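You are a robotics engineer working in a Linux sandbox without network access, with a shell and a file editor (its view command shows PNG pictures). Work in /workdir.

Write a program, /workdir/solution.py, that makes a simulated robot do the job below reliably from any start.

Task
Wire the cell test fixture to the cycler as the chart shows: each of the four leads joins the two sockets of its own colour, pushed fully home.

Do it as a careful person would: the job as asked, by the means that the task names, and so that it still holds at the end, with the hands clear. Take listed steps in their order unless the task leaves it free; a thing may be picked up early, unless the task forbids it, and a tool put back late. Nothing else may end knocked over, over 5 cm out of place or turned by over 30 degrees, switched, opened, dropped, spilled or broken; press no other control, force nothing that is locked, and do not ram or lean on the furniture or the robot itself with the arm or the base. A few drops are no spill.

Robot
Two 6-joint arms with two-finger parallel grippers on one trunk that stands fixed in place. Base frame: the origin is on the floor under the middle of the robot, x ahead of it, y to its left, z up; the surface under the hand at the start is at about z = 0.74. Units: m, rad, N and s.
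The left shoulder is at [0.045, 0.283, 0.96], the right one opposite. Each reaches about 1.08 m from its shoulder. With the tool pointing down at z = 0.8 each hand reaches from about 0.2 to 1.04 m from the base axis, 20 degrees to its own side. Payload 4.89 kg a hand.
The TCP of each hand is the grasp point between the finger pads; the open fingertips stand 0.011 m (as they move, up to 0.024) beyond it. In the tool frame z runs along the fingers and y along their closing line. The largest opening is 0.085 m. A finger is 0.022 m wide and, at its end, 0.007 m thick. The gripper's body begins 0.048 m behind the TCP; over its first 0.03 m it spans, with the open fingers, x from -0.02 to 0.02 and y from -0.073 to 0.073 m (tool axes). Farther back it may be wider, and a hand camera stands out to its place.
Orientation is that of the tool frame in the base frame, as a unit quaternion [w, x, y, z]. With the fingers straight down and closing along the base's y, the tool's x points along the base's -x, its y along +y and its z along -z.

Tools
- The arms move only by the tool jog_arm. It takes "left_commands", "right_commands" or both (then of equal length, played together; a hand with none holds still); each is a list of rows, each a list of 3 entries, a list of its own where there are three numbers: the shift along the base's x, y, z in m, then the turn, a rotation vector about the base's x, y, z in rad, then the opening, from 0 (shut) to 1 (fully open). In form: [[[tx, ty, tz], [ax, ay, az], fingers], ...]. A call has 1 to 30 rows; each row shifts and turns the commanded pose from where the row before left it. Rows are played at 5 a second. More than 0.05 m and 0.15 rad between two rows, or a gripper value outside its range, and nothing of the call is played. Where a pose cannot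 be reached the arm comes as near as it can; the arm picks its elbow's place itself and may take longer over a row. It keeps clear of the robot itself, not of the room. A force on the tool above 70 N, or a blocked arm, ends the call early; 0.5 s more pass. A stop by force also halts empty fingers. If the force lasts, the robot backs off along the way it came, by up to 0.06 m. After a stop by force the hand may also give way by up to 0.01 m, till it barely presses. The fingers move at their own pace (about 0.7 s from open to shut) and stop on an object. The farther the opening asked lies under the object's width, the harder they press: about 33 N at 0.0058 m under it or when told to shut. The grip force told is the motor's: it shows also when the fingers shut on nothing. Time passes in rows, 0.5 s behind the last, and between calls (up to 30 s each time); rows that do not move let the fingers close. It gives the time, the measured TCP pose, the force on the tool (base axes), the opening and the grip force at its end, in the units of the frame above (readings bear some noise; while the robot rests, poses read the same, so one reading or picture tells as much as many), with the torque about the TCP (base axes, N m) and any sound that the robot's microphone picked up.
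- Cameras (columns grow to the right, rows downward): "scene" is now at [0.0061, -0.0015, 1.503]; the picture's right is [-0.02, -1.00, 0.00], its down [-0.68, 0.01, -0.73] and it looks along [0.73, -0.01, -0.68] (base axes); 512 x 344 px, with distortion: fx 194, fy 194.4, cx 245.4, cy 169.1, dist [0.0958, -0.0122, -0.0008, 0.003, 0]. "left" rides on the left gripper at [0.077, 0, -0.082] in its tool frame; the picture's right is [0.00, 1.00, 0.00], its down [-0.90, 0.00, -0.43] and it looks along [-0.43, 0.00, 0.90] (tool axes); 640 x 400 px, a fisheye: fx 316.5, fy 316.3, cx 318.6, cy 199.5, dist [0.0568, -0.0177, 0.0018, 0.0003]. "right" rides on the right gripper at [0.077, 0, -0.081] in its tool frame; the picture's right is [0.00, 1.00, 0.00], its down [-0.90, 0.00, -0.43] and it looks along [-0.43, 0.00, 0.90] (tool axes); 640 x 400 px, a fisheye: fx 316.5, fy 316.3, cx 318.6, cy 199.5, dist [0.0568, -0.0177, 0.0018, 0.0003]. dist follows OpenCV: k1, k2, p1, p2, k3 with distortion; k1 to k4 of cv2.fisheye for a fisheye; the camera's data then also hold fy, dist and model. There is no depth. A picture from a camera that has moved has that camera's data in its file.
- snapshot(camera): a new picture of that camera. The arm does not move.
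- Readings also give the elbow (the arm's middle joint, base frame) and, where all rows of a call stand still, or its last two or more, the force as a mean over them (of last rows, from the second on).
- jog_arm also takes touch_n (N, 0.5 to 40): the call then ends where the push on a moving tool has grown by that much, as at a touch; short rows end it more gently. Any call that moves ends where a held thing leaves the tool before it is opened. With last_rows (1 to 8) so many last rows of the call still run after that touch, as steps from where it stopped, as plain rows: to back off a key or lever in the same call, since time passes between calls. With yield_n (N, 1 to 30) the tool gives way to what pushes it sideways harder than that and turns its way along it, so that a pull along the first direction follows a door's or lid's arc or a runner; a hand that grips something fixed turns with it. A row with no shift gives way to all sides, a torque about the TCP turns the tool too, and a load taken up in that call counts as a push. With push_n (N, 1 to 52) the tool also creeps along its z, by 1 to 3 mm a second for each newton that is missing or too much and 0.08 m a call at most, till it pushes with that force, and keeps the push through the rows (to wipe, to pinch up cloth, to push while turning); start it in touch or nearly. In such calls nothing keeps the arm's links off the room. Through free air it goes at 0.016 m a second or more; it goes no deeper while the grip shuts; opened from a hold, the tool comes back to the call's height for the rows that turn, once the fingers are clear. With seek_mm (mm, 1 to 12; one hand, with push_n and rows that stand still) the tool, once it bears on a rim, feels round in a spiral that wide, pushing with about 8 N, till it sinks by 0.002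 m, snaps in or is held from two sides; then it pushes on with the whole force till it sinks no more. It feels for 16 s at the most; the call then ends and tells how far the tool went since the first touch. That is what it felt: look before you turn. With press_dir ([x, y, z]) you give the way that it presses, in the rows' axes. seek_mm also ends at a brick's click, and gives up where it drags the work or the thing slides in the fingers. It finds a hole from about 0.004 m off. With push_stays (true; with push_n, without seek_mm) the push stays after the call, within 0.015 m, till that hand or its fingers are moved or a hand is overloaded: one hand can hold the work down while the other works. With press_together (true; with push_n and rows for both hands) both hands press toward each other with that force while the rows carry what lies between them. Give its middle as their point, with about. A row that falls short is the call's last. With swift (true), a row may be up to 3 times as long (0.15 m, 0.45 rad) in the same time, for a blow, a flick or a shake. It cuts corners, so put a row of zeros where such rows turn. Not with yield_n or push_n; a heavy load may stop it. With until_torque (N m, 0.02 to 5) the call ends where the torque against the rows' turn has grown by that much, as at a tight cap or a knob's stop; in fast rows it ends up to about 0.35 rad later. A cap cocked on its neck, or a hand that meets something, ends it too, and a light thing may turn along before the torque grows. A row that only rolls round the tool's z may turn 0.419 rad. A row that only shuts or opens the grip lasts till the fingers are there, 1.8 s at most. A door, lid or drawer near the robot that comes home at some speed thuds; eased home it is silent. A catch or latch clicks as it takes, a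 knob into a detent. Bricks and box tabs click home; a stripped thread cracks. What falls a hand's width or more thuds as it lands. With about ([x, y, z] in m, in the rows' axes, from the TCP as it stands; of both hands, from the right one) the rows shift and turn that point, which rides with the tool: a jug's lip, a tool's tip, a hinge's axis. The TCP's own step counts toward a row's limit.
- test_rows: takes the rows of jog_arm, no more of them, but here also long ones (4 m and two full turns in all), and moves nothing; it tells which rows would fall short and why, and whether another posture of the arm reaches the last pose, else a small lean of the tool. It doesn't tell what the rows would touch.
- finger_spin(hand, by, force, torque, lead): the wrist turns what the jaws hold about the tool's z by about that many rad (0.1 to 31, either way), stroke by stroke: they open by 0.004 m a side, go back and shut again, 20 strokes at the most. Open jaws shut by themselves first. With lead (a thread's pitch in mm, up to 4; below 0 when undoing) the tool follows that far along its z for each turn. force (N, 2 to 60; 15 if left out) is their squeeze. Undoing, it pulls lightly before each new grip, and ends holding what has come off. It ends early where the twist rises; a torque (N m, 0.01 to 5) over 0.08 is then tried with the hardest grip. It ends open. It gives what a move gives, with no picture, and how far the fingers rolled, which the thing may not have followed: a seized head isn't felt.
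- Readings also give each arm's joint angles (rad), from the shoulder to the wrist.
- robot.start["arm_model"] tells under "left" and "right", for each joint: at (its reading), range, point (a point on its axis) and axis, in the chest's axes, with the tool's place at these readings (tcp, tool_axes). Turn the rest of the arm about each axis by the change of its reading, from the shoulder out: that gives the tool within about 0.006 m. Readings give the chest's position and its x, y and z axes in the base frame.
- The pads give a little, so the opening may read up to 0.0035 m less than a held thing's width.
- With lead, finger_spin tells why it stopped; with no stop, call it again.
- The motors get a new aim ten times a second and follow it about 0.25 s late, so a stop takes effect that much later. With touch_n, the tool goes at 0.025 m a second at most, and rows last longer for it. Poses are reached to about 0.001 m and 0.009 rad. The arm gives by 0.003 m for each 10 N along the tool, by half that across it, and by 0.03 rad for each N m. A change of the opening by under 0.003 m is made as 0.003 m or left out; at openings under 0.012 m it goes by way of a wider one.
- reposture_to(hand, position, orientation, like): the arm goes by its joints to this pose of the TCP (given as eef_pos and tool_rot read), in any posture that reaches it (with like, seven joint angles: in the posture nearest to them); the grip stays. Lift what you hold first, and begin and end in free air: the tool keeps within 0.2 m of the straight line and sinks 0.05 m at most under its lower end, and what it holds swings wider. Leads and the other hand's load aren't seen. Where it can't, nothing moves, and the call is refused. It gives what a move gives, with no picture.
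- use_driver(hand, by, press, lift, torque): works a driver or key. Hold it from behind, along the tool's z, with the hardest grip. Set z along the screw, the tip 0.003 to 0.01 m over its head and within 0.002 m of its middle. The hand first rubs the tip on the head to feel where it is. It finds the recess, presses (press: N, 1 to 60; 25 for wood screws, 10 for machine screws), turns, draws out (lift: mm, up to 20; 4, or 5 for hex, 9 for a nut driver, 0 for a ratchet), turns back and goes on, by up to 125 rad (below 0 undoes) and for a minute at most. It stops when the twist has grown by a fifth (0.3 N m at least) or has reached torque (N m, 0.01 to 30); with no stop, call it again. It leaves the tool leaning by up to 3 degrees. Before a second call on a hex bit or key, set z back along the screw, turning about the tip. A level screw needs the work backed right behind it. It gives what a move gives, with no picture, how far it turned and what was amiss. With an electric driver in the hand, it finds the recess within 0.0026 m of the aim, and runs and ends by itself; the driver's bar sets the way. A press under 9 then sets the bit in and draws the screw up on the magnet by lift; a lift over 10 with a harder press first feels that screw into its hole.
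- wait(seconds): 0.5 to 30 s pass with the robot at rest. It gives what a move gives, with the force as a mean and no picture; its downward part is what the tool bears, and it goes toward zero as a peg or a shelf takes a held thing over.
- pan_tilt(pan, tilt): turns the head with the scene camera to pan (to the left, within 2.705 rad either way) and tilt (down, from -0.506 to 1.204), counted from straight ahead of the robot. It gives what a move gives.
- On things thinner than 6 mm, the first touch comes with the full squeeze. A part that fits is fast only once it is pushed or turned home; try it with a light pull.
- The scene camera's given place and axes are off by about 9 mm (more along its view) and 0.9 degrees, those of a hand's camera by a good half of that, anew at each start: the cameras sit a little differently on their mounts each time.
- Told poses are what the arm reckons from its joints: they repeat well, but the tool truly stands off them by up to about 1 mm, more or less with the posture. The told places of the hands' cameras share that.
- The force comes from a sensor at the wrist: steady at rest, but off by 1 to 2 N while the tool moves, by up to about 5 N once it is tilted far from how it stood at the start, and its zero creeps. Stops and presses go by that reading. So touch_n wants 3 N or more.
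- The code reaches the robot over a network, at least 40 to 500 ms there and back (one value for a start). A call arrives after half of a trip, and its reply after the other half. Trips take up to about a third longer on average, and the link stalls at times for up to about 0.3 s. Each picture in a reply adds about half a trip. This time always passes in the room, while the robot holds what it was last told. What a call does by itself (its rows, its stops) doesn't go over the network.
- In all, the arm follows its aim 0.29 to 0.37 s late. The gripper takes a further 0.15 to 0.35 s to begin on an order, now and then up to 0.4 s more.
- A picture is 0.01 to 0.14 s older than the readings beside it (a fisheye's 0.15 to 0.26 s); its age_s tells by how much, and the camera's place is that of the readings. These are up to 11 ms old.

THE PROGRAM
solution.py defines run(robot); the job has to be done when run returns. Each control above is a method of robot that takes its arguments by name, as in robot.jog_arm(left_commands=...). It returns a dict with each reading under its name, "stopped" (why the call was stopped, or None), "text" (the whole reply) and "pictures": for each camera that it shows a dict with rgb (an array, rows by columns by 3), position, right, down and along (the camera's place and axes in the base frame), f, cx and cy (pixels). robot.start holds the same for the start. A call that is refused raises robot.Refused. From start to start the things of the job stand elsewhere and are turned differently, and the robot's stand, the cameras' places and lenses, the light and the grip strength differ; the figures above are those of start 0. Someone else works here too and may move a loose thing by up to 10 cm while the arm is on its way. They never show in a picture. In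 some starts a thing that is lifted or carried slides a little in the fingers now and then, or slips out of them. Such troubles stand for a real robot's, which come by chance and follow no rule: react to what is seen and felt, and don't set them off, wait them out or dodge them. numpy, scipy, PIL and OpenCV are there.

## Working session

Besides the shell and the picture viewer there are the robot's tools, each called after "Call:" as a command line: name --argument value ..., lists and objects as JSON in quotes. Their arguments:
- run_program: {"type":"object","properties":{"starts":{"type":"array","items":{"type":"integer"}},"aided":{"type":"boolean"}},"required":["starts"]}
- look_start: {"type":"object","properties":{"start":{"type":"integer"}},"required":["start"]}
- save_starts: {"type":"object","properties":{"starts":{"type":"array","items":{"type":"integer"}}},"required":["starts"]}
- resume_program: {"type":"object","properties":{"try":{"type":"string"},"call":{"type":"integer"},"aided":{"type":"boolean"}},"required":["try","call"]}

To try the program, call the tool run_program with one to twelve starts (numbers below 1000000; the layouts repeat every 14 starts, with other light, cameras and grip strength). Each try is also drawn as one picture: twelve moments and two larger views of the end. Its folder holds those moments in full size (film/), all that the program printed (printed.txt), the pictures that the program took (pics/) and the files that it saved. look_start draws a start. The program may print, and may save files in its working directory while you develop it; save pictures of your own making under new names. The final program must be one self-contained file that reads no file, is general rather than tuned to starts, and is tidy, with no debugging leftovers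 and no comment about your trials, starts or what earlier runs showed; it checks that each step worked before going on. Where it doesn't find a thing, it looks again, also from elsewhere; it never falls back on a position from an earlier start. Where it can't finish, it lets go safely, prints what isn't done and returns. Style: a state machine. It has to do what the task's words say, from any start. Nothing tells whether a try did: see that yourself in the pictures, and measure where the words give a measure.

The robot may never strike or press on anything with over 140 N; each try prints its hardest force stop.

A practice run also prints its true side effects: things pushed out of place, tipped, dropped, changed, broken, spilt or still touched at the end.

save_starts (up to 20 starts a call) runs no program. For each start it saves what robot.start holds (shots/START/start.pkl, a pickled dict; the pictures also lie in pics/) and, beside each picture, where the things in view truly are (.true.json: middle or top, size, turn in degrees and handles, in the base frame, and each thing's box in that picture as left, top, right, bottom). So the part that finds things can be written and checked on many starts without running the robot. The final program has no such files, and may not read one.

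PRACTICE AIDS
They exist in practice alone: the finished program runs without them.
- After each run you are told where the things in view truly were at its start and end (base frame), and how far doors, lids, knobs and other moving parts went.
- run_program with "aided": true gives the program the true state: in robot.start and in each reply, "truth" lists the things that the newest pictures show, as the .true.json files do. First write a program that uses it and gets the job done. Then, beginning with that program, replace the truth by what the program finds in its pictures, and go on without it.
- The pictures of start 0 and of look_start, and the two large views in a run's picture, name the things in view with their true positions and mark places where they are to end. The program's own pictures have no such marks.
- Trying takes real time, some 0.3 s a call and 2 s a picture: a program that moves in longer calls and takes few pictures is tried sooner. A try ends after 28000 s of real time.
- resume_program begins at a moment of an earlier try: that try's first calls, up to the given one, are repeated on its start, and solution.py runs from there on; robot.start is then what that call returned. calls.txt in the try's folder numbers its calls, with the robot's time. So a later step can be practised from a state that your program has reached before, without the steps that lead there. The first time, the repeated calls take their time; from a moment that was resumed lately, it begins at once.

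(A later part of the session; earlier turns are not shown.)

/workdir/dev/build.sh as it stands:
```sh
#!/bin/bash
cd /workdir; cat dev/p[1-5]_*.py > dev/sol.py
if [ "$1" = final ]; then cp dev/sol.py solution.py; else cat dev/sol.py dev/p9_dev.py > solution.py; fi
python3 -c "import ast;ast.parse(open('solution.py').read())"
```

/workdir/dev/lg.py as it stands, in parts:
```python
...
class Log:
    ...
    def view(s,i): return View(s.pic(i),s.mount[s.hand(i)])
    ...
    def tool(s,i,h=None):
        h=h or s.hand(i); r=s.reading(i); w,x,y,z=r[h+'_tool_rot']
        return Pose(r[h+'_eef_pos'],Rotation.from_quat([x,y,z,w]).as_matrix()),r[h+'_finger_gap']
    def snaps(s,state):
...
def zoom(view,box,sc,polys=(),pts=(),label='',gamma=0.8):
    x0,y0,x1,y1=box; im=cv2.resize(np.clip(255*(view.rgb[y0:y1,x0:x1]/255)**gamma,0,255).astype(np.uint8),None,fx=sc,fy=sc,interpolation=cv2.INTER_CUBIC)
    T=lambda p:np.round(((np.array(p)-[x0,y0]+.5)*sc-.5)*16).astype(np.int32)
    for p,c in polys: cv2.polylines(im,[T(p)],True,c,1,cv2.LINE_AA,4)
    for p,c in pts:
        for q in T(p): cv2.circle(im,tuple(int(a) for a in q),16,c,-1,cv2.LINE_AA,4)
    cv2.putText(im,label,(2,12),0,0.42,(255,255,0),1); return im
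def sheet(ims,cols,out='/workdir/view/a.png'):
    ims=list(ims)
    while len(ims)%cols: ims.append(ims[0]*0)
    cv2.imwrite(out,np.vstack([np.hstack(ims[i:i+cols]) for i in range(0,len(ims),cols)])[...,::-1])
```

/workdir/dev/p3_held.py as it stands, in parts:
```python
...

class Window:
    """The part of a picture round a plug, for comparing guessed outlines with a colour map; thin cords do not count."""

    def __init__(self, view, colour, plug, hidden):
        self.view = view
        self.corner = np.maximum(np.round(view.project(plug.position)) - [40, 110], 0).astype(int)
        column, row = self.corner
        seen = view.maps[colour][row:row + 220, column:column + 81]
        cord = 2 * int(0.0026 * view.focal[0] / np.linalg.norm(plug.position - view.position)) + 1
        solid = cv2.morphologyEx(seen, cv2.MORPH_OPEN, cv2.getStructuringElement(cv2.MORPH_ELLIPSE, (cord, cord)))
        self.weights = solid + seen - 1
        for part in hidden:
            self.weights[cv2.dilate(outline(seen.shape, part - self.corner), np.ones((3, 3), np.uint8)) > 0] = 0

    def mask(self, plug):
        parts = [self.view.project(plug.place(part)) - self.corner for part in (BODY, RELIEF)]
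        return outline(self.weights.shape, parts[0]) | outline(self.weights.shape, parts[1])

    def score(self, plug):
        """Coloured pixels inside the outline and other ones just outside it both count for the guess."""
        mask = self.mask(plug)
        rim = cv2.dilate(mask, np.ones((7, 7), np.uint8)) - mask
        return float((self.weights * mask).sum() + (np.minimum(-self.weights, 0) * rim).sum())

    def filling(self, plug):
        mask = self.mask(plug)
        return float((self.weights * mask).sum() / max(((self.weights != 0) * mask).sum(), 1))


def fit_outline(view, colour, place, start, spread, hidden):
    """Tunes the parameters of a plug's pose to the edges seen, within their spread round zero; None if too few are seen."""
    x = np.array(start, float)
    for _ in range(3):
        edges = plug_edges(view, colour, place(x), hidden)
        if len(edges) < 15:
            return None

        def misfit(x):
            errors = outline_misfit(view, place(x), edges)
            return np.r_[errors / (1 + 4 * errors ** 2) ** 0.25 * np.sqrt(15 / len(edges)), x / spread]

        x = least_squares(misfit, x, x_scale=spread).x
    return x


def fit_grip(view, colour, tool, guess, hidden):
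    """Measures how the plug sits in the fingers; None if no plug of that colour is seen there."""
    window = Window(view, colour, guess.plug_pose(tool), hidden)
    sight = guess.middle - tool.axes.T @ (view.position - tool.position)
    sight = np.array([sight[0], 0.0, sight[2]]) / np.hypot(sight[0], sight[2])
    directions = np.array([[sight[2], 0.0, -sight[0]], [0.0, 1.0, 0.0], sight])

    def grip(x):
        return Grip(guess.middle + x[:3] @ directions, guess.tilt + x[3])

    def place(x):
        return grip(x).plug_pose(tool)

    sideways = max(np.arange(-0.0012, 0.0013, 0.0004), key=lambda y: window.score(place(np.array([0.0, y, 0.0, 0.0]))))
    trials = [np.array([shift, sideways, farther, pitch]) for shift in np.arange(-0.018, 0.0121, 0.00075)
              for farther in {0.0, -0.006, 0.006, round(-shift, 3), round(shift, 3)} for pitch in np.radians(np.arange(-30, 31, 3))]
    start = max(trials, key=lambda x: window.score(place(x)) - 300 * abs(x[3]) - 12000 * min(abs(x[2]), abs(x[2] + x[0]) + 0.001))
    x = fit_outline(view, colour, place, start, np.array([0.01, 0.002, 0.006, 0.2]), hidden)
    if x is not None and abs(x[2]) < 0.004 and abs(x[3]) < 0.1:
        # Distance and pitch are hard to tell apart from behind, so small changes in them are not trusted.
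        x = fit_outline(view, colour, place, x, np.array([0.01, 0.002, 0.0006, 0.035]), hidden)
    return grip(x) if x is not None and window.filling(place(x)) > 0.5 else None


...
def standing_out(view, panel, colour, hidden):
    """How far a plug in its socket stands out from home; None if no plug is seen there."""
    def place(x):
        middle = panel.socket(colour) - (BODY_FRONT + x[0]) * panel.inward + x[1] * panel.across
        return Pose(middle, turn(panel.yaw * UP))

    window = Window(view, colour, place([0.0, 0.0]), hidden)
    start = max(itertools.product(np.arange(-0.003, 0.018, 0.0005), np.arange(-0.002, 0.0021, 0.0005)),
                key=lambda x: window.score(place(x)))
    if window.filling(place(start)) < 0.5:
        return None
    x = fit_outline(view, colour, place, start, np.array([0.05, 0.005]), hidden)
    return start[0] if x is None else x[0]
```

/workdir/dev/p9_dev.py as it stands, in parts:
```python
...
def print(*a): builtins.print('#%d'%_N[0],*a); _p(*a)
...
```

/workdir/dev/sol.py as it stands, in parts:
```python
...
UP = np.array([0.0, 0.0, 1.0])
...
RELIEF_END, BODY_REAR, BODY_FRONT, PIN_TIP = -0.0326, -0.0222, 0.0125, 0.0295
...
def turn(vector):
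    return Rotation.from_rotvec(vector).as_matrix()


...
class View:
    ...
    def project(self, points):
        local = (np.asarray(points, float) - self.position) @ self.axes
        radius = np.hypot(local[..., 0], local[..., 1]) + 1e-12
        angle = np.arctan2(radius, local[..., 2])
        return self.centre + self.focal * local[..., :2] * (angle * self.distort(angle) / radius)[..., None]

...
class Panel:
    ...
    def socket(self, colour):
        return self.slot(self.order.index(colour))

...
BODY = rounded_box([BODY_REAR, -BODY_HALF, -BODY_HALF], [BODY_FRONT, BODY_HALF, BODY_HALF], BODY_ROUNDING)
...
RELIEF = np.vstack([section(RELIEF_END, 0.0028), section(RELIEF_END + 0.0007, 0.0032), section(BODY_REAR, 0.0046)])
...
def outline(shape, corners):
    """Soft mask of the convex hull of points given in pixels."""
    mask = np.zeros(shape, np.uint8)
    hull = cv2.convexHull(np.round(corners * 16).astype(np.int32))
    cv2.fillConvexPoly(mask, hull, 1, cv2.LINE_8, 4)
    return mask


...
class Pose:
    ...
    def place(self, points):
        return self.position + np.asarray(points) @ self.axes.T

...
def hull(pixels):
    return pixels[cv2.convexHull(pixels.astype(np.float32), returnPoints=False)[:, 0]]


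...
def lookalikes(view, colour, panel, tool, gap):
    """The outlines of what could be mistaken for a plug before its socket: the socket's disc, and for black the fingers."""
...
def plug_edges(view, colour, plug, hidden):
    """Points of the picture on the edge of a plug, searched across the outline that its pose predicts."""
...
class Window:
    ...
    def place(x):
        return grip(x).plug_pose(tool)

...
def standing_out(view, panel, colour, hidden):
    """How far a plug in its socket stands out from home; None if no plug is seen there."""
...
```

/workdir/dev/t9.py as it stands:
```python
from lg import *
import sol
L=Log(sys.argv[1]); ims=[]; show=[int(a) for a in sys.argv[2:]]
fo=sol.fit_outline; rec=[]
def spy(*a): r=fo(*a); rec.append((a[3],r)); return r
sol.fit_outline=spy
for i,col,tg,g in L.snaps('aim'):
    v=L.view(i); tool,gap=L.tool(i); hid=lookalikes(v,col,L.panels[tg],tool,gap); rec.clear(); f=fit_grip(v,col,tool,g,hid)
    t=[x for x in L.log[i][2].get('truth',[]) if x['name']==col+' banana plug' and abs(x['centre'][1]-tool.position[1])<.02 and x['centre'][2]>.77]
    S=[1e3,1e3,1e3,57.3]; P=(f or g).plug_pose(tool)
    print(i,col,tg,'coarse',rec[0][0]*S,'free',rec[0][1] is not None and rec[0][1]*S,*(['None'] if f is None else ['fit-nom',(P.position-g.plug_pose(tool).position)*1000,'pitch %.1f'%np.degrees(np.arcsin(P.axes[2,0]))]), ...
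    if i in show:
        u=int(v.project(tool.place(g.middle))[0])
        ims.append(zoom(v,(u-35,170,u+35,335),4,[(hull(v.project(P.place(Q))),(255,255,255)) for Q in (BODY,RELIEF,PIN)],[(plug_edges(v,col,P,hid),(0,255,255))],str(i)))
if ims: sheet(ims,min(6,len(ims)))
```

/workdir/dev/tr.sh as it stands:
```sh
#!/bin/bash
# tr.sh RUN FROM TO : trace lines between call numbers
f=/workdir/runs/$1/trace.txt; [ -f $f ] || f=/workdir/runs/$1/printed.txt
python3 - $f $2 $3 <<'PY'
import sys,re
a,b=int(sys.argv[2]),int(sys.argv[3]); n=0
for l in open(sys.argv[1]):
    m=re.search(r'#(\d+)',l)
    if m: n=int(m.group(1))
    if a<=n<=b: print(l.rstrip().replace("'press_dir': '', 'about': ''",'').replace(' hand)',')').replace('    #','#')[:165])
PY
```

```bash
cd /workdir; dev/tr.sh 013_start151 112 121;echo; dev/tr.sh 013_start151 222 270; echo; dev/tr.sh 013_start147 190 197; dev/tr.sh 013_start147 226 243
```

```text
  [choose #112] black right->left at [ 841.8 -155.4] yaw 105 sc 0.97 | along -8 twist 0 tilt 6 lean -16 cost 5.9 clut 0 land 0 retreat 0
  [approach #114] black right->left at [ 840.8 -154.9] yaw 107 sc 1.08 | along -8 twist 0 tilt 6 lean -16 cost 5.9 clut 0 land 0 retreat 0
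#116 267s r touch=4 [0.8375, -0.1666, 0.7686] [0.7, 0.6, 2.3] 0.0276
#121 275s r  [0.8374, -0.1663, 0.7779] [0.4, 0.7, 0.7] 0.0 row 1 (right): the held thing left the tool
black plug: the fingers shut to 0.0 mm

  [check #222] black left out -1.0
  [choose #226] yellow right->right at [ 701.3 -121.4] yaw 92 sc 0.80 | along -8 twist 0 tilt 11 lean 16 cost 8.7 clut 1 land -40 retreat 35
  [approach #228] yellow right->right at [ 701.3 -120.9] yaw 90 sc 0.89 | along -8 twist 0 tilt 18 lean 16 cost 9.0 clut 1 land -20 retreat 35
#230 565s r touch=4 [0.709, -0.1569, 0.7703] [-1.1, 1.9, -1.2] 0.0279 row 9 (right): touch
#231 567s r touch=6 [0.7093, -0.1372, 0.7754] [-0.5, 1.5, -1.7] 0.0279
yellow plug: the fingers shut to 0.0 mm
  [take #233] grip [-7.5  0.  22. ] tilt 11.0 gap 27.9
  [choose #236] yellow right->right at [680.3 -97.9] yaw 88 sc 0.88 | along 4 twist 30 tilt 11 lean 0 cost 8.9 clut 1 land 60 retreat 0
  [approach #238] yellow right->right at [678.8 -97.9] yaw 88 sc 0.81 | along 4 twist 30 tilt 6 lean 0 cost 9.2 clut 1 land 60 retreat 0
#240 592s r touch=4 [0.6811, -0.0362, 0.7683] [-0.6, 0.4, 0.9] 0.0285 row 8 (right): touch
#241 596s r touch=6 [0.6805, -0.0954, 0.7697] [-0.3, 1.0, -0.8] 0.0279
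  [take #242] grip [ 4.4  0.  23.7] tilt 6.0 gap 17.0
#243 608s r touch=9 [0.7307, -0.0277, 0.7817] [0.3, 0.8, -0.4] 0.0133
  [relay #243]
#244 610s r touch=4 [0.7309, -0.0275, 0.7707] [0.2, 0.4, -0.1] 0.0133 row 5 (right): touch
  [set_down #245]
  [choose #248] yellow right->right at [743.3 -35.9] yaw 105 sc 1.00 | along -8 twist 0 tilt 11 lean 0 cost 3.0 clut 1 land 20 retreat 0
  [approach #250] yellow right->right at [741.3 -34.9] yaw 98 sc 0.92 | along -8 twist 0 tilt 11 lean 0 cost 3.0 clut 1 land 30 retreat 35
#252 632s r touch=4 [0.7388, -0.0164, 0.7651] [0.1, 0.9, -0.2] 0.0279 row 9 (right): touch
#253 635s r touch=6 [0.7427, -0.0455, 0.7707] [0.4, 1.3, -0.9] 0.0279
#255 639s r touch=9 [0.7494, -0.0727, 0.7746] [2.6, 5.0, -0.4] 0.0127 row 2 (right): touch
  [take #255] grip [-6.6 -0.  26.2] tilt 11.0 gap 12.7
#256 644s r touch=9 [0.7616, -0.0858, 0.8327] [3.1, 7.2, -2.5] 0.0127 row 6 (right): touch
yellow plug: the carry ended early
  [carry #256]
#257 646s r touch=9 [0.7616, -0.0858, 0.8326] [3.4, 7.2, -2.4] 0.0127
#258 650s r touch=4 [0.7618, -0.0866, 0.7707] [1.0, 3.3, 0.0] 0.0127 row 19 (right): touch
  [set_down #259]
  [choose #262] yellow right->right at [761.8 -77.4] yaw 88 sc 0.96 | along -8 twist 0 tilt 11 lean 0 cost 3.0 clut 1 land 40 retreat 0
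  [approach #264] yellow right->right at [760.3 -75.9] yaw 82 sc 0.97 | along -8 twist 0 tilt 11 lean 0 cost 0.0 clut 0 land 0 retreat 0
#266 671s r touch=4 [0.7591, -0.0878, 0.7668] [0.3, 0.9, 1.2] 0.0285 row 9 (right): touch
  [take #268] grip [-7.2  0.  23.2] tilt 11.0 gap 13.3
#269 677s r touch=9 [0.7593, -0.0877, 0.8143] [0.6, 0.7, -1.2] 0.0 row 2 (right): the held thing left the tool
yellow plug: the carry ended early
  [carry #269]
  [set_down #270]

  [set_down #190]
  [choose #193] blue left->left at [707.2  89.5] yaw -77 sc 0.98 | along -8 twist 0 tilt 11 lean 0 cost 3.0 clut 1 land 10 retreat 0
  [approach #195] blue left->left at [707.7  88.5] yaw -75 sc 0.98 | along -8 twist 0 tilt 11 lean 0 cost 3.0 clut 1 land -10 retreat 35
#197 443s l touch=4 [0.7035, 0.1094, 0.7795] [0.9, -0.6, 1.4] 0.0282 row 5 (left): touch
blue plug: the fingers met something above the bench
  [take #197] grip [-7.4 -0.  25.2] tilt 11.0 gap 28.2
  [choose #229] blue right->right at [711.2  79. ] yaw -95 sc 0.87 | along -8 twist 0 tilt 11 lean 0 cost 3.0 clut 1 land 60 retreat 35
  [approach #231] blue right->right at [712.2  77.5] yaw -95 sc 0.99 | along -8 twist 0 tilt 11 lean 0 cost 3.0 clut 1 land -30 retreat 35
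#233 524s r touch=4 [0.7166, 0.1196, 0.7716] [1.8, 0.4, 2.7] 0.0285 row 8 (right): touch
#234 527s r touch=6 [0.7136, 0.0898, 0.7749] [2.1, 1.8, 2.9] 0.0285 row 8 (right): touch
blue plug: the fingers shut to 0.0 mm
  [take #236] grip [-7.5  0.  22. ] tilt 11.0 gap 28.2
  [choose #239] blue right->right at [729.2  48. ] yaw -85 sc 0.97 | along -8 twist 0 tilt 11 lean 0 cost 3.0 clut 1 land 40 retreat 0
  [approach #241] blue right->right at [729.2  43. ] yaw -87 sc 0.94 | along -8 twist 0 tilt 11 lean 0 cost 3.0 clut 1 land -10 retreat 35
#243 547s r touch=4 [0.7284, 0.0649, 0.7778] [2.0, 0.4, 2.9] 0.0282 row 6 (right): touch
blue plug: the fingers met something above the bench
  [take #243] grip [-7.5  0.  22. ] tilt 11.0 gap 28.2
```

```bash
cd /workdir; dev/tr.sh 013_start152 42 56 | cut -c1-150; cd dev; cat > t16.py <<'EOF'
"t16.py RUN idx... : middle crops of snapshots"
from lg import *
L=Log(sys.argv[1]); ims=[zoom(L.view(int(i)),(235,110,405,400),2,label=i) for i in sys.argv[2:]]
sheet(ims,min(5,len(ims)))
EOF
python3 - <<'EOF'
from lg import *
L=Log('013_start152'); print([i for i,(n,k,r) in enumerate(L.log) if n=='snapshot' and 28<i<125])
EOF
python3 t16.py 013_start152 47 60 72 89 101
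```

```text
#42 84s l push_=22 [0.873, 0.1802, 0.8053] [-8.6, 0.8, 0.4] [0.28, 0.2, 0.08] tilt 5.7 0.0128
#43 86s l push_=30 [0.8745, 0.1802, 0.8055] [-31.8, 3.2, 5.3] [0.18, 0.27, 0.02] tilt 5.0 0.0128
#44 88s l push_=30 [0.8745, 0.1802, 0.8054] [-31.5, 3.0, 4.3] [0.18, 0.25, 0.04] tilt 5.0 0.0128
  [push #46] depth 21.6
  [check #47] red left out 5.8
#48 96s l touch=6 [0.864, 0.1805, 0.8053] [-0.2, -1.1, 0.6] 0.0281
  [reseat #49]
#50 100s l push_=22 [0.8648, 0.1802, 0.8056] [-23.4, 1.5, 4.9] [0.16, 0.18, 0.13] tilt 10.1 0.0128
#51 102s l push_=30 [0.865, 0.1803, 0.8056] [-29.9, 0.6, 3.4] [0.17, 0.31, 0.12] tilt 9.6 0.0132
#52 104s l push_=30 [0.865, 0.1803, 0.8056] [-30.0, 0.6, 3.3] [0.18, 0.3, 0.11] tilt 9.6 0.0128
#53 106s l push_=30 [0.865, 0.1803, 0.8056] [-29.8, 0.6, 3.3] [0.17, 0.31, 0.12] tilt 9.6 0.0128
#54 108s l push_=30 [0.8651, 0.1803, 0.8056] [-29.6, 0.2, 1.7] [0.18, 0.34, 0.12] tilt 9.6 0.0128
#55 110s l push_=30 [0.8652, 0.1802, 0.8056] [-32.2, 0.9, 2.4] [0.17, 0.37, 0.14] tilt 9.4 0.0128
#56 112s l push_=34 [0.8653, 0.1802, 0.8054] [-32.1, 0.4, 2.5] [0.24, 0.39, 0.13] tilt 9.3 0.0132
[29, 32, 38, 47, 60, 72, 74, 89, 101, 103, 109, 111, 117]
```

View /workdir/view/a.png

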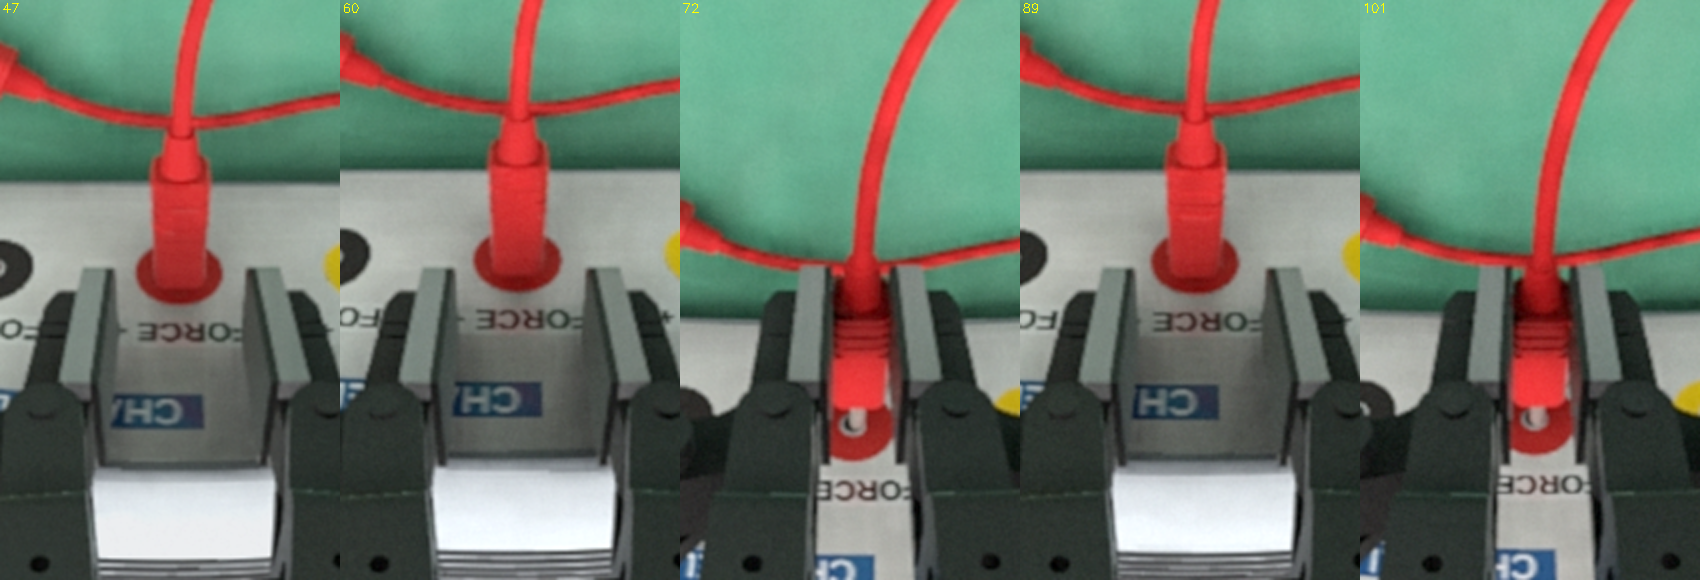

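```bash
cd /workdir; dev/tr.sh 013_start152 29 42 | cut -c1-150;  dev/tr.sh 013_start152 104 135 | cut -c1-150
```

```text
  [choose #30] red left->left at [808.6 135.4] yaw -118 sc 1.10 | along -8 twist 0 tilt 6 lean 0 cost 0.3 clut 0 land 0 retreat 0
  [approach #32] red left->left at [808.6 133.4] yaw -118 sc 1.12 | along -8 twist 0 tilt 6 lean 0 cost 0.3 clut 0 land 0 retreat 0
#34 64s l touch=4 [0.8134, 0.1423, 0.7648] [0.1, 0.0, 1.1] 0.0276 row 9 (left): touch
  [take #36] grip [-7.4 -0.  21.2] tilt 6.0 gap 12.8
#37 75s l touch=9 [0.83, 0.18, 0.8058] [-0.1, -0.9, 0.5] 0.0132
  [carry #37]
  [aim #38] grip [-7.3 -0.  21.2] tilt 6.0 gap 13.2 hole [0. 0. 0.]
#39 78s l touch=9 [0.8498, 0.1806, 0.8067] [0.1, -0.6, 0.2] 0.0132
#40 80s l touch=9 [0.8507, 0.1805, 0.8057] [-0.7, -1.0, -0.2] 0.0132
#41 82s l touch=10 [0.8623, 0.1804, 0.8055] [-2.7, 0.6, -1.9] 0.0128
  [enter #41] depth 6.8
#42 84s l push_=22 [0.873, 0.1802, 0.8053] [-8.6, 0.8, 0.4] [0.28, 0.2, 0.08] tilt 5.7 0.0128
#104 214s l touch=9 [0.7939, 0.067, 0.781] [0.4, -1.3, -1.1] 0.0132
  [relay #104]
#105 216s l touch=4 [0.7939, 0.0668, 0.77] [-0.2, -1.2, -0.4] 0.0132 row 5 (left): touch
  [set_down #106]
  [choose #109] red left->left at [785.6  49.9] yaw -112 sc 1.09 | along -8 twist 0 tilt 11 lean 0 cost 0.0 clut 0 land 0 retreat 0
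  [approach #111] red left->left at [784.1  47.9] yaw -113 sc 1.13 | along -8 twist 0 tilt 11 lean 0 cost 0.0 clut 0 land 0 retreat 0
#113 240s l touch=4 [0.7889, 0.0584, 0.7653] [0.4, -1.9, 0.3] 0.0281 row 9 (left): touch
  [take #115] grip [-7.3  0.  22.7] tilt 11.0 gap 13.2
#116 252s l touch=9 [0.8282, 0.1809, 0.8069] [0.6, -0.8, 0.0] 0.0132
  [carry #116]
  [aim #117] grip [-7.   0.1 22.9] tilt 10.7 gap 13.2 hole [0. 0. 0.]
#118 256s l touch=9 [0.8484, 0.1806, 0.8068] [0.0, -1.7, -0.6] 0.0132
#119 257s l touch=9 [0.8491, 0.1803, 0.8065] [0.5, -1.5, -0.5] 0.0132
#120 260s l touch=10 [0.8616, 0.18, 0.8059] [-2.4, 0.1, -3.1] 0.0128
  [enter #120] depth 7.7
#121 262s l push_=22 [0.8711, 0.1805, 0.8059] [-9.2, 1.4, -1.0] [0.15, 0.12, 0.09] tilt 10.4 0.0128
#122 264s l push_=30 [0.8733, 0.1802, 0.8064] [-31.0, 2.4, 2.0] [0.29, 0.3, 0.13] tilt 9.6 0.0128
#123 266s l push_=30 [0.8731, 0.1803, 0.8057] [-30.3, 1.0, 3.2] [0.15, 0.52, 0.05] tilt 10.7 0.0128
  [push #125] depth 21.9
  [check #126] red left out -0.7
#127 273s l touch=6 [0.8699, 0.1804, 0.8058] [0.3, -0.8, 0.2] 0.0281
  [reseat #128]
#129 277s l push_=22 [0.8703, 0.1802, 0.8062] [-20.5, 0.9, 2.4] [0.2, 0.14, 0.07] tilt 10.2 0.0128
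#130 278s l push_=30 [0.8701, 0.1802, 0.8059] [-30.5, 2.5, 5.9] [0.26, 0.45, 0.07] tilt 10.8 0.0128
  [push #132] depth 22.6
  [check #133] red left out -0.7
```

```bash
cd /workdir/dev; cat > t12.py <<'EOF'
"t12.py RUN [idx...] : standing_out on the check pictures"
from lg import *
import sol
L=Log(sys.argv[1]); ims=[]; show=[int(a) for a in sys.argv[2:]]; out=[]
fo=sol.fit_outline; rec=[]
def spy(*a): r=fo(*a); rec.append((a[3],r)); return r
sol.fit_outline=spy
for i,col,tg,g in L.snaps('check'):
    v=L.view(i); tool,gap=L.tool(i); p=L.panels[tg]; hid=lookalikes(v,col,p,tool,gap); rec.clear(); o=standing_out(v,p,col,hid)
    out.append('%d%s%s:%s'%(i,col[:3],tg[0],o if o is None else round(o*1000,1)))
    if i in show:
        print(i,rec)
        P=Pose(p.socket(col)-(BODY_FRONT+(o or 0))*p.inward,turn(p.yaw*UP)); u,w=np.round(v.project(P.position)).astype(int)
        ims.append(zoom(v,(u-35,w-55,u+35,w+55),4,[(hull(v.project(P.place(Q))),(255,255,255)) for Q in(BODY,RELIEF)],[(plug_edges(v,col,P,hid),(0,255,255))],label='%d %s'%(i,o and round(o*1000,1))))
        v.rgb=np.repeat(255*v.maps[col][...,None],3,2); ims.append(zoom(v,(u-35,w-55,u+35,w+55),4))
print(sys.argv[1],' '.join(out))
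if ims: sheet(ims,min(6,len(ims)))
EOF
python3 t12.py 013_start152 47 60 126
```

```text
47 [((np.float64(0.009000000000000001), np.float64(0.0)), array([ 0., -0.]))]
60 [((np.float64(0.009000000000000001), np.float64(0.0)), array([ 0., -0.]))]
126 [((np.float64(0.0), np.float64(0.0)), array([-0., -0.]))]
013_start152 47redl:5.8 60redl:9.3 89redl:10.0 126redl:-0.7 133redl:-0.7 167redr:-0.8 174redr:-0.7 195blar:-0.2 202blar:-0.2 221yelr:-0.5 228yelr:-0.6 249yell:-0.6 256yell:-0.7 276blal:-0.8 283blal:-1.0 323blul:-0.6 331blul:-0.8 353blur:0.0 360blur:-0.4 362blar:-0.0 364yelr:-0.1 366redr:-0.5 369blul:-0.6 371blal:-0.8 373redl:-0.3 375yell:-0.4
```

View /workdir/view/a.png

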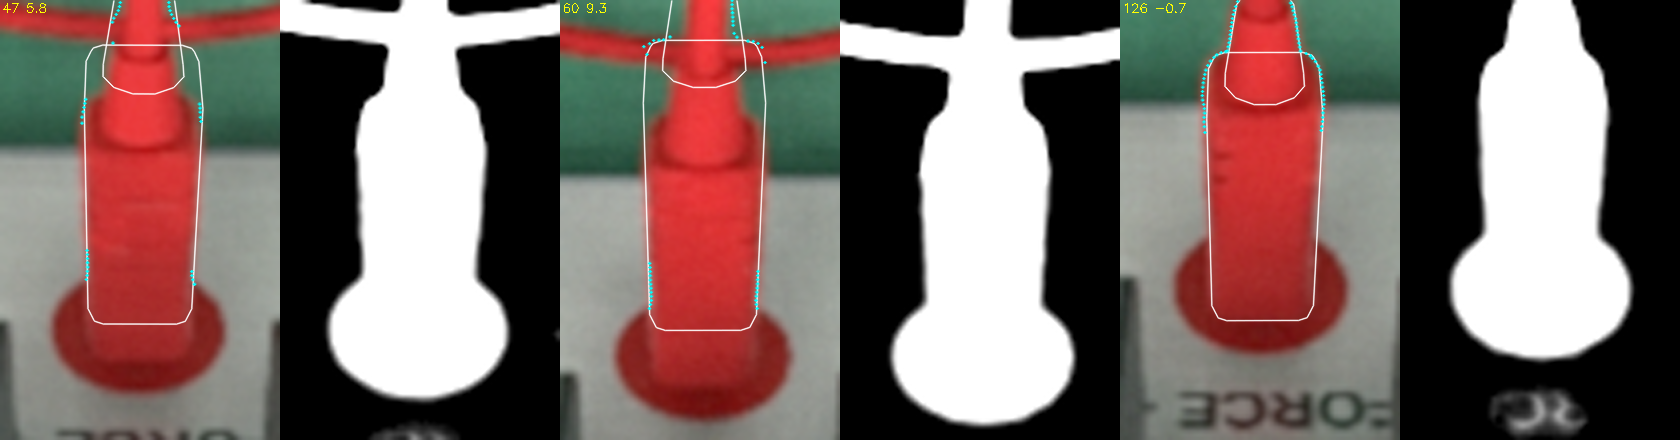

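```bash
cd /workdir; python3 - <<'EOF'
s=open('dev/p3_held.py').read()
old=s[s.index("class Window:"):s.index("def fit_outline(")]
new='''class Window:
    """The part of a picture round a plug, for comparing guessed outlines with what is seen.

    Thick patches of the plug's colour speak for an outline, mat or panel within it strongly against, cords hardly at all.
    """

    def __init__(self, view, colour, plug, hidden):
        self.view = view
        self.corner = np.maximum(np.round(view.project(plug.position)) - [40, 110], 0).astype(int)
        column, row = self.corner
        self.seen, mat, grey = [view.maps[name][row:row + 220, column:column + 81] for name in (colour, "mat", "grey")]
        cord = 2 * int(0.0026 * view.focal[0] / np.linalg.norm(plug.position - view.position)) + 1
        solid = cv2.morphologyEx(self.seen, cv2.MORPH_OPEN, cv2.getStructuringElement(cv2.MORPH_ELLIPSE, (cord, cord)))
        self.visible = np.ones_like(solid)
        for part in hidden:
            self.visible[cv2.dilate(outline(solid.shape, part - self.corner), np.ones((3, 3), np.uint8)) > 0] = 0
        self.weights = self.visible * (solid - (1 - self.seen) * (0.5 + 4.0 * np.maximum(mat, 0.5 * grey)))

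    def mask(self, plug):
        parts = [self.view.project(plug.place(part)) - self.corner for part in (BODY, RELIEF)]
        return outline(self.weights.shape, parts[0]) | outline(self.weights.shape, parts[1])

    def score(self, plug):
        mask = self.mask(plug)
        rim = cv2.dilate(mask, np.ones((7, 7), np.uint8)) - mask
        return float((self.weights * mask).sum() - (np.maximum(self.weights, 0) * rim).sum())

    def is_filled(self, plug):
        mask = self.visible * self.mask(plug)
        return (self.seen * mask).sum() > 0.7 * max(mask.sum(), 1.0)


'''
s=s.replace(old,new)
s=s.replace("window.filling(place(x)) > 0.5","window.is_filled(place(x))").replace("if window.filling(place(start)) < 0.5:","if not window.is_filled(place(start)):")
open('dev/p3_held.py','w').write(s)
EOF
dev/build.sh; cd dev; for r in ../runs/01[123]_*; do python3 t12.py $(basename $r); done
```

```text
011_start0 46blar:-0.8 66blal:-1.0 86redl:-1.0 119redr:-1.2 140yelr:-0.9 161yell:-0.8 181blul:-0.5 204blur:-0.7 206blar:-0.8 208yelr:-0.9 210redr:-0.7 213blul:-0.4 215blal:-0.4 217redl:-0.7 219yell:-0.5
011_start9 47redl:-0.4 79redr:-2.2 99blar:-0.8 132blal:-0.6 152blul:0.6 173blur:-1.5 193yelr:-2.0 215yell:-1.3 217blul:0.1 219blal:-0.4 221redl:-0.2 224blar:-1.3 226blur:-1.5 228yelr:-1.3 230redr:-2.1
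012_start141 47redl:-0.9 70redr:-0.4 92blar:4.5 100blar:-0.6 121blal:-0.8 141blul:-0.4 163blur:-0.6 206yelr:-0.6 227yell:-1.0 229blul:-0.3 231blal:-0.6 233redl:-0.6 236blar:-0.6 238blur:-0.4 240yelr:-0.1 242redr:-0.7
012_start144 46redl:-1.2 67redr:-0.4 87blar:-0.6 134blal:-1.2 153blul:-1.0 174blur:-0.6 196yelr:-0.2 217yell:-1.0 219blul:-0.6 221blal:-1.1 223redl:-0.7 226blar:-0.3 228blur:0.1 230yelr:0.0 232redr:-0.3
012_start145 46redl:-1.3 88redr:-0.1 108blar:-0.7 130blal:1.8 139blal:-0.4 164yelr:-0.4 185yell:-1.0 205blul:-0.6 229blur:0.2 231blar:-0.2 233yelr:-0.2 235redr:-0.4 238blul:-0.7 240blal:-0.4 242redl:-0.4 244yell:-0.9
012_start146 47redl:-1.2 79redr:-0.6 100blar:-1.2 121blal:-0.3 141blul:-1.4 162yell:-1.8 209yelr:-0.4 228blur:-0.7 230blar:-1.5 232yelr:-0.5 234redr:-0.7 237blul:-0.8 239blal:-0.8 241redl:-1.5 243yell:-1.2
013_start142 47redl:-0.8 54redl:-1.0 74blar:-0.7 81blar:-0.5 101redr:-1.0 108redr:-0.9 132blal:-0.4 141blal:-0.6 161blul:-0.3 169blul:-0.3 190yelr:-0.9 198yelr:-0.7 220yell:-0.8 227yell:-0.8 248blur:-0.5 255blur:-0.6 257blar:-0.5 259yelr:-0.4 261redr:-1.0 264blul:-0.3 266blal:-0.6 268redl:-0.5 270yell:-0.7
013_start143 45blar:-0.6 52blar:-0.3 73blal:-1.2 80blal:-1.5 100redl:-1.2 107redl:-1.4 128redr:-0.3 135redr:-0.3 161blul:2.0 168blul:-0.8 175blul:-1.2 197blur:-0.7 204blur:-0.3 228blar:-0.3 230redr:-0.4 233blul:-1.1 235blal:-0.6 242blal:-1.2 249blal:-1.2 251redl:-1.2
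013_start147 46redl:-1.2 53redl:-0.9 74redr:-1.1 81redr:-1.4 101blar:-0.7 108blar:-1.0 128blal:-1.0 135blal:-0.6 157yelr:-1.2 164yelr:-1.1 218blul:-0.6 225blul:-0.3 264blur:-0.5 271blur:-0.7 470blul:-0.2 472blal:-0.7 474redl:-0.7 477blar:-0.8 479yelr:-0.8 481redr:-1.1
013_start148 45blar:-0.7 52blar:-0.7 81redl:8.1 89redl:-0.1 96redl:-1.0 103redl:-1.0 135redr:-0.8 142redr:-1.0 177blal:-1.3 184blal:-1.1 219yelr:-0.7 226yelr:-0.7 260yell:-0.8 267yell:-0.6 292blar:-0.5 294yelr:-0.4 296redr:-0.8 299blal:-0.7 301redl:-0.6
013_start150 45blar:-0.4 52blar:-0.8 73blal:-1.2 81blal:-0.8 102yelr:-0.2 109yelr:-0.5 130yell:-0.6 138yell:-0.8 158redl:-0.8 166redl:-0.5 187redr:-0.2 194redr:-0.4 218blar:-0.5 220yelr:-0.0 223blal:-0.6 225redl:-0.5 227yell:-0.3
013_start151 47redl:-0.7 54redl:-0.9 75redr:-0.8 82redr:-1.0 102blar:-0.5 109blar:-0.9 142blul:-0.9 150blul:-0.6 172blur:-0.4 180blur:-0.6 215blal:-0.9 222blal:-1.0 292yelr:-0.9 299yelr:-1.0 319yell:-0.4 326yell:-0.9 328blul:-0.8 330blal:-1.0 332redl:-0.4 335blar:-0.4 337blur:-0.3 339yelr:-0.3 346yelr:-0.6 348redr:-0.6
013_start152 47redl:-1.1 60redl:-0.5 89redl:-0.2 126redl:-0.7 133redl:-0.7 167redr:-0.8 174redr:-0.7 195blar:-0.2 202blar:-0.2 221yelr:-0.5 228yelr:-0.6 249yell:-0.8 256yell:-0.7 276blal:-0.8 283blal:-1.0 323blul:-0.6 331blul:-0.8 353blur:-0.0 360blur:-0.4 362blar:-0.1 364yelr:-0.1 366redr:-0.6 369blul:-0.6 371blal:-0.8 373redl:-0.4 375yell:-0.4
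013_start153 45blar:-1.1 52blar:-0.9 72blal:-0.7 79blal:-0.9 99redl:-0.6 106redl:-0.7 140redr:-0.7 147redr:-0.4 168blul:-0.4 175blul:-0.9 197blur:-0.8 204blur:-0.5 263yelr:-0.6 270yelr:-0.5 292yell:-0.8 299yell:-0.6 301blul:-0.5 303blal:-0.6 305redl:-0.6 308blar:-0.4 310blur:-0.8 312yelr:-0.7 314redr:-0.6
```

```bash
cd /workdir/dev; for r in ../runs/01[123]_*; do python3 t9.py $(basename $r) | python3 -c "
import sys,re
n=0
for l in sys.stdin:
    n+=1
    m=re.search(r'fit-nom \[(.*?)\] pitch ([-\d.]+)',l)
    if not m or max(abs(float(a)) for a in m.group(1).split())>2.2 or abs(float(m.group(2)))>3.5: print('$(basename $r)',l.split(' fit-truth')[0].rstrip())
"; done
```

```text
012_start141 59 red right coarse [-3.  -0.4  3.   0. ] free [-3.  -0.4  3.5  1.2] fit-nom [ 2.  -0.4  2.3] pitch -1.2
012_start145 72 red right coarse [0.  0.4 0.  0. ] free [-0.1  0.3  1.   1.4] fit-nom [0.1 0.3 0. ] pitch -6.5
012_start145 77 red right coarse [0.  0.4 0.  3. ] free [0.4 0.3 0.4 3.2] fit-nom [-0.3  0.2 -0.4] pitch -7.3
012_start145 153 yellow right coarse [ 1.5  0.  -2.  -3. ] free [ 1.9  0.4 -0.3 -0.3] fit-nom [-1.4  0.4 -1.2] pitch -6.0
012_start146 175 yellow right coarse [-14.2   1.2   0.    0. ] free [-13.1   1.3  -6.1   1.7] fit-nom [ 4.5  1.3 13.7] pitch -1.8
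012_start146 177 yellow right coarse [-13.5   1.2   0.    6. ] free [-12.    1.2  -4.1   5.3] fit-nom [ 4.7  1.1 11.7] pitch -2.9
012_start146 183 yellow right coarse [-9.   1.2  0.  15. ] free [-8.1  1.  -6.5 15. ] fit-nom [ 0.3  0.9 10.4] pitch -12.4
012_start146 185 yellow right coarse [-12.7   1.2   0.    3. ] free [-11.3   1.6  -4.5   7.1] fit-nom [ 1.   1.6 12.1] pitch 9.2
013_start142 122 black left coarse [0.  1.2 0.  6. ] free [0.  1.4 0.6 1.7] fit-nom [ 0.1  1.4 -0.1] pitch 5.2
013_start143 149 blue left coarse [-0.7  0.4 -1.  -3. ] free [ 0.2  0.5  1.3 -0.8] fit-nom [-0.1  0.5 -0.2] pitch -6.8
013_start148 66 red left coarse [ 1.5 -0.4 -6.   0. ] free [ 1.  -0.3 -1.2 -0.1] fit-nom [-0.7 -0.4 -0.6] pitch -6.2
013_start148 166 black left coarse [-1.5 -0.4  0.   9. ] free [-1.4 -0.4  1.5  5.7] fit-nom [ 1.1 -0.4  0.9] pitch -5.5
013_start151 204 black left coarse [-0.7  0.4  0.   9. ] free [-0.7  1.3  2.3  6.1] fit-nom [ 2.3  1.3 -0.9] pitch -6.5
013_start151 206 black left coarse [-0.7  1.2  0.   9. ] free [-1.   1.3  2.6  6.2] fit-nom [ 2.8  1.3 -0.6] pitch 0.0
013_start151 281 yellow right coarse [-1.5  0.4 -6.   9. ] free [-0.9  0.3 -1.8  9.5] fit-nom [-0.8  0.3  1.8] pitch -9.7
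013_start152 72 red left coarse [-3.   0.4  0.   9. ] free [-2.4  0.4 -2.  10.5] fit-nom [-0.   0.4  3.2] pitch -5.7
013_start152 74 red left coarse [-6.   0.4  6.   6. ] free [-5.2  0.3  1.   7. ] fit-nom [4.  0.4 3.4] pitch -1.7
013_start152 101 red left coarse [-7.5  0.4  0.   0. ] free [-6.3  0.9 -0.2  4.6] fit-nom [4.5 0.9 5.7] pitch 6.0
013_start152 103 red left coarse [-8.2  0.4  0.   0. ] free [-8.2  0.4 -1.6  1. ] fit-nom [4.5 0.4 6.9] pitch 10.7
013_start152 295 blue left coarse [-9.7 -1.2  0.   0. ] free [-9.4 -0.8  3.  -0.3] fit-nom [ 5.5 -0.8  6.4] pitch 0.1
013_start152 297 blue left coarse [-12.7   1.2  13.   21. ] free [-11.9   0.6  -0.7  25.3] fit-nom [7.2 0.6 9.5] pitch -25.0
013_start152 311 blue left coarse [0.  0.4 0.  6. ] free [-0.   0.2 -1.   7.3] fit-nom [-0.8  0.2  0.7] pitch -7.2
013_start153 253 yellow right coarse [-4.5 -0.4  0.   0. ] free [-4.  -0.3  4.7  0.4] fit-nom [ 6.2 -0.3  0.1] pitch -0.3
```

```bash
cd /workdir && ls dev && wc -l dev/p*.py && cat dev/build.sh
```

```text
base.py
build.sh
cam.py
crop.py
exp.sh
lg.py
mont.py
p1_vision.py
p2_calib.py
p3_held.py
p4_motion.py
p5_job.py
p9_dev.py
sol.py
sol_v011.py
t1.py
t10.py
t11.py
t12.py
t13.py
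t14.py
t15.py
t16.py
t2.py
t3.py
t4.py
t5.py
t6.py
t7.py
t8.py
t9.py
top.py
top2.py
tr.sh
vis.py
  192 dev/p1_vision.py
  203 dev/p2_calib.py
  220 dev/p3_held.py
  215 dev/p4_motion.py
  381 dev/p5_job.py
   40 dev/p9_dev.py
 1251 total
#!/bin/bash
cd /workdir; cat dev/p[1-5]_*.py > dev/sol.py
if [ "$1" = final ]; then cp dev/sol.py solution.py; else cat dev/sol.py dev/p9_dev.py > solution.py; fi
python3 -c "import ast;ast.parse(open('solution.py').read())"
```

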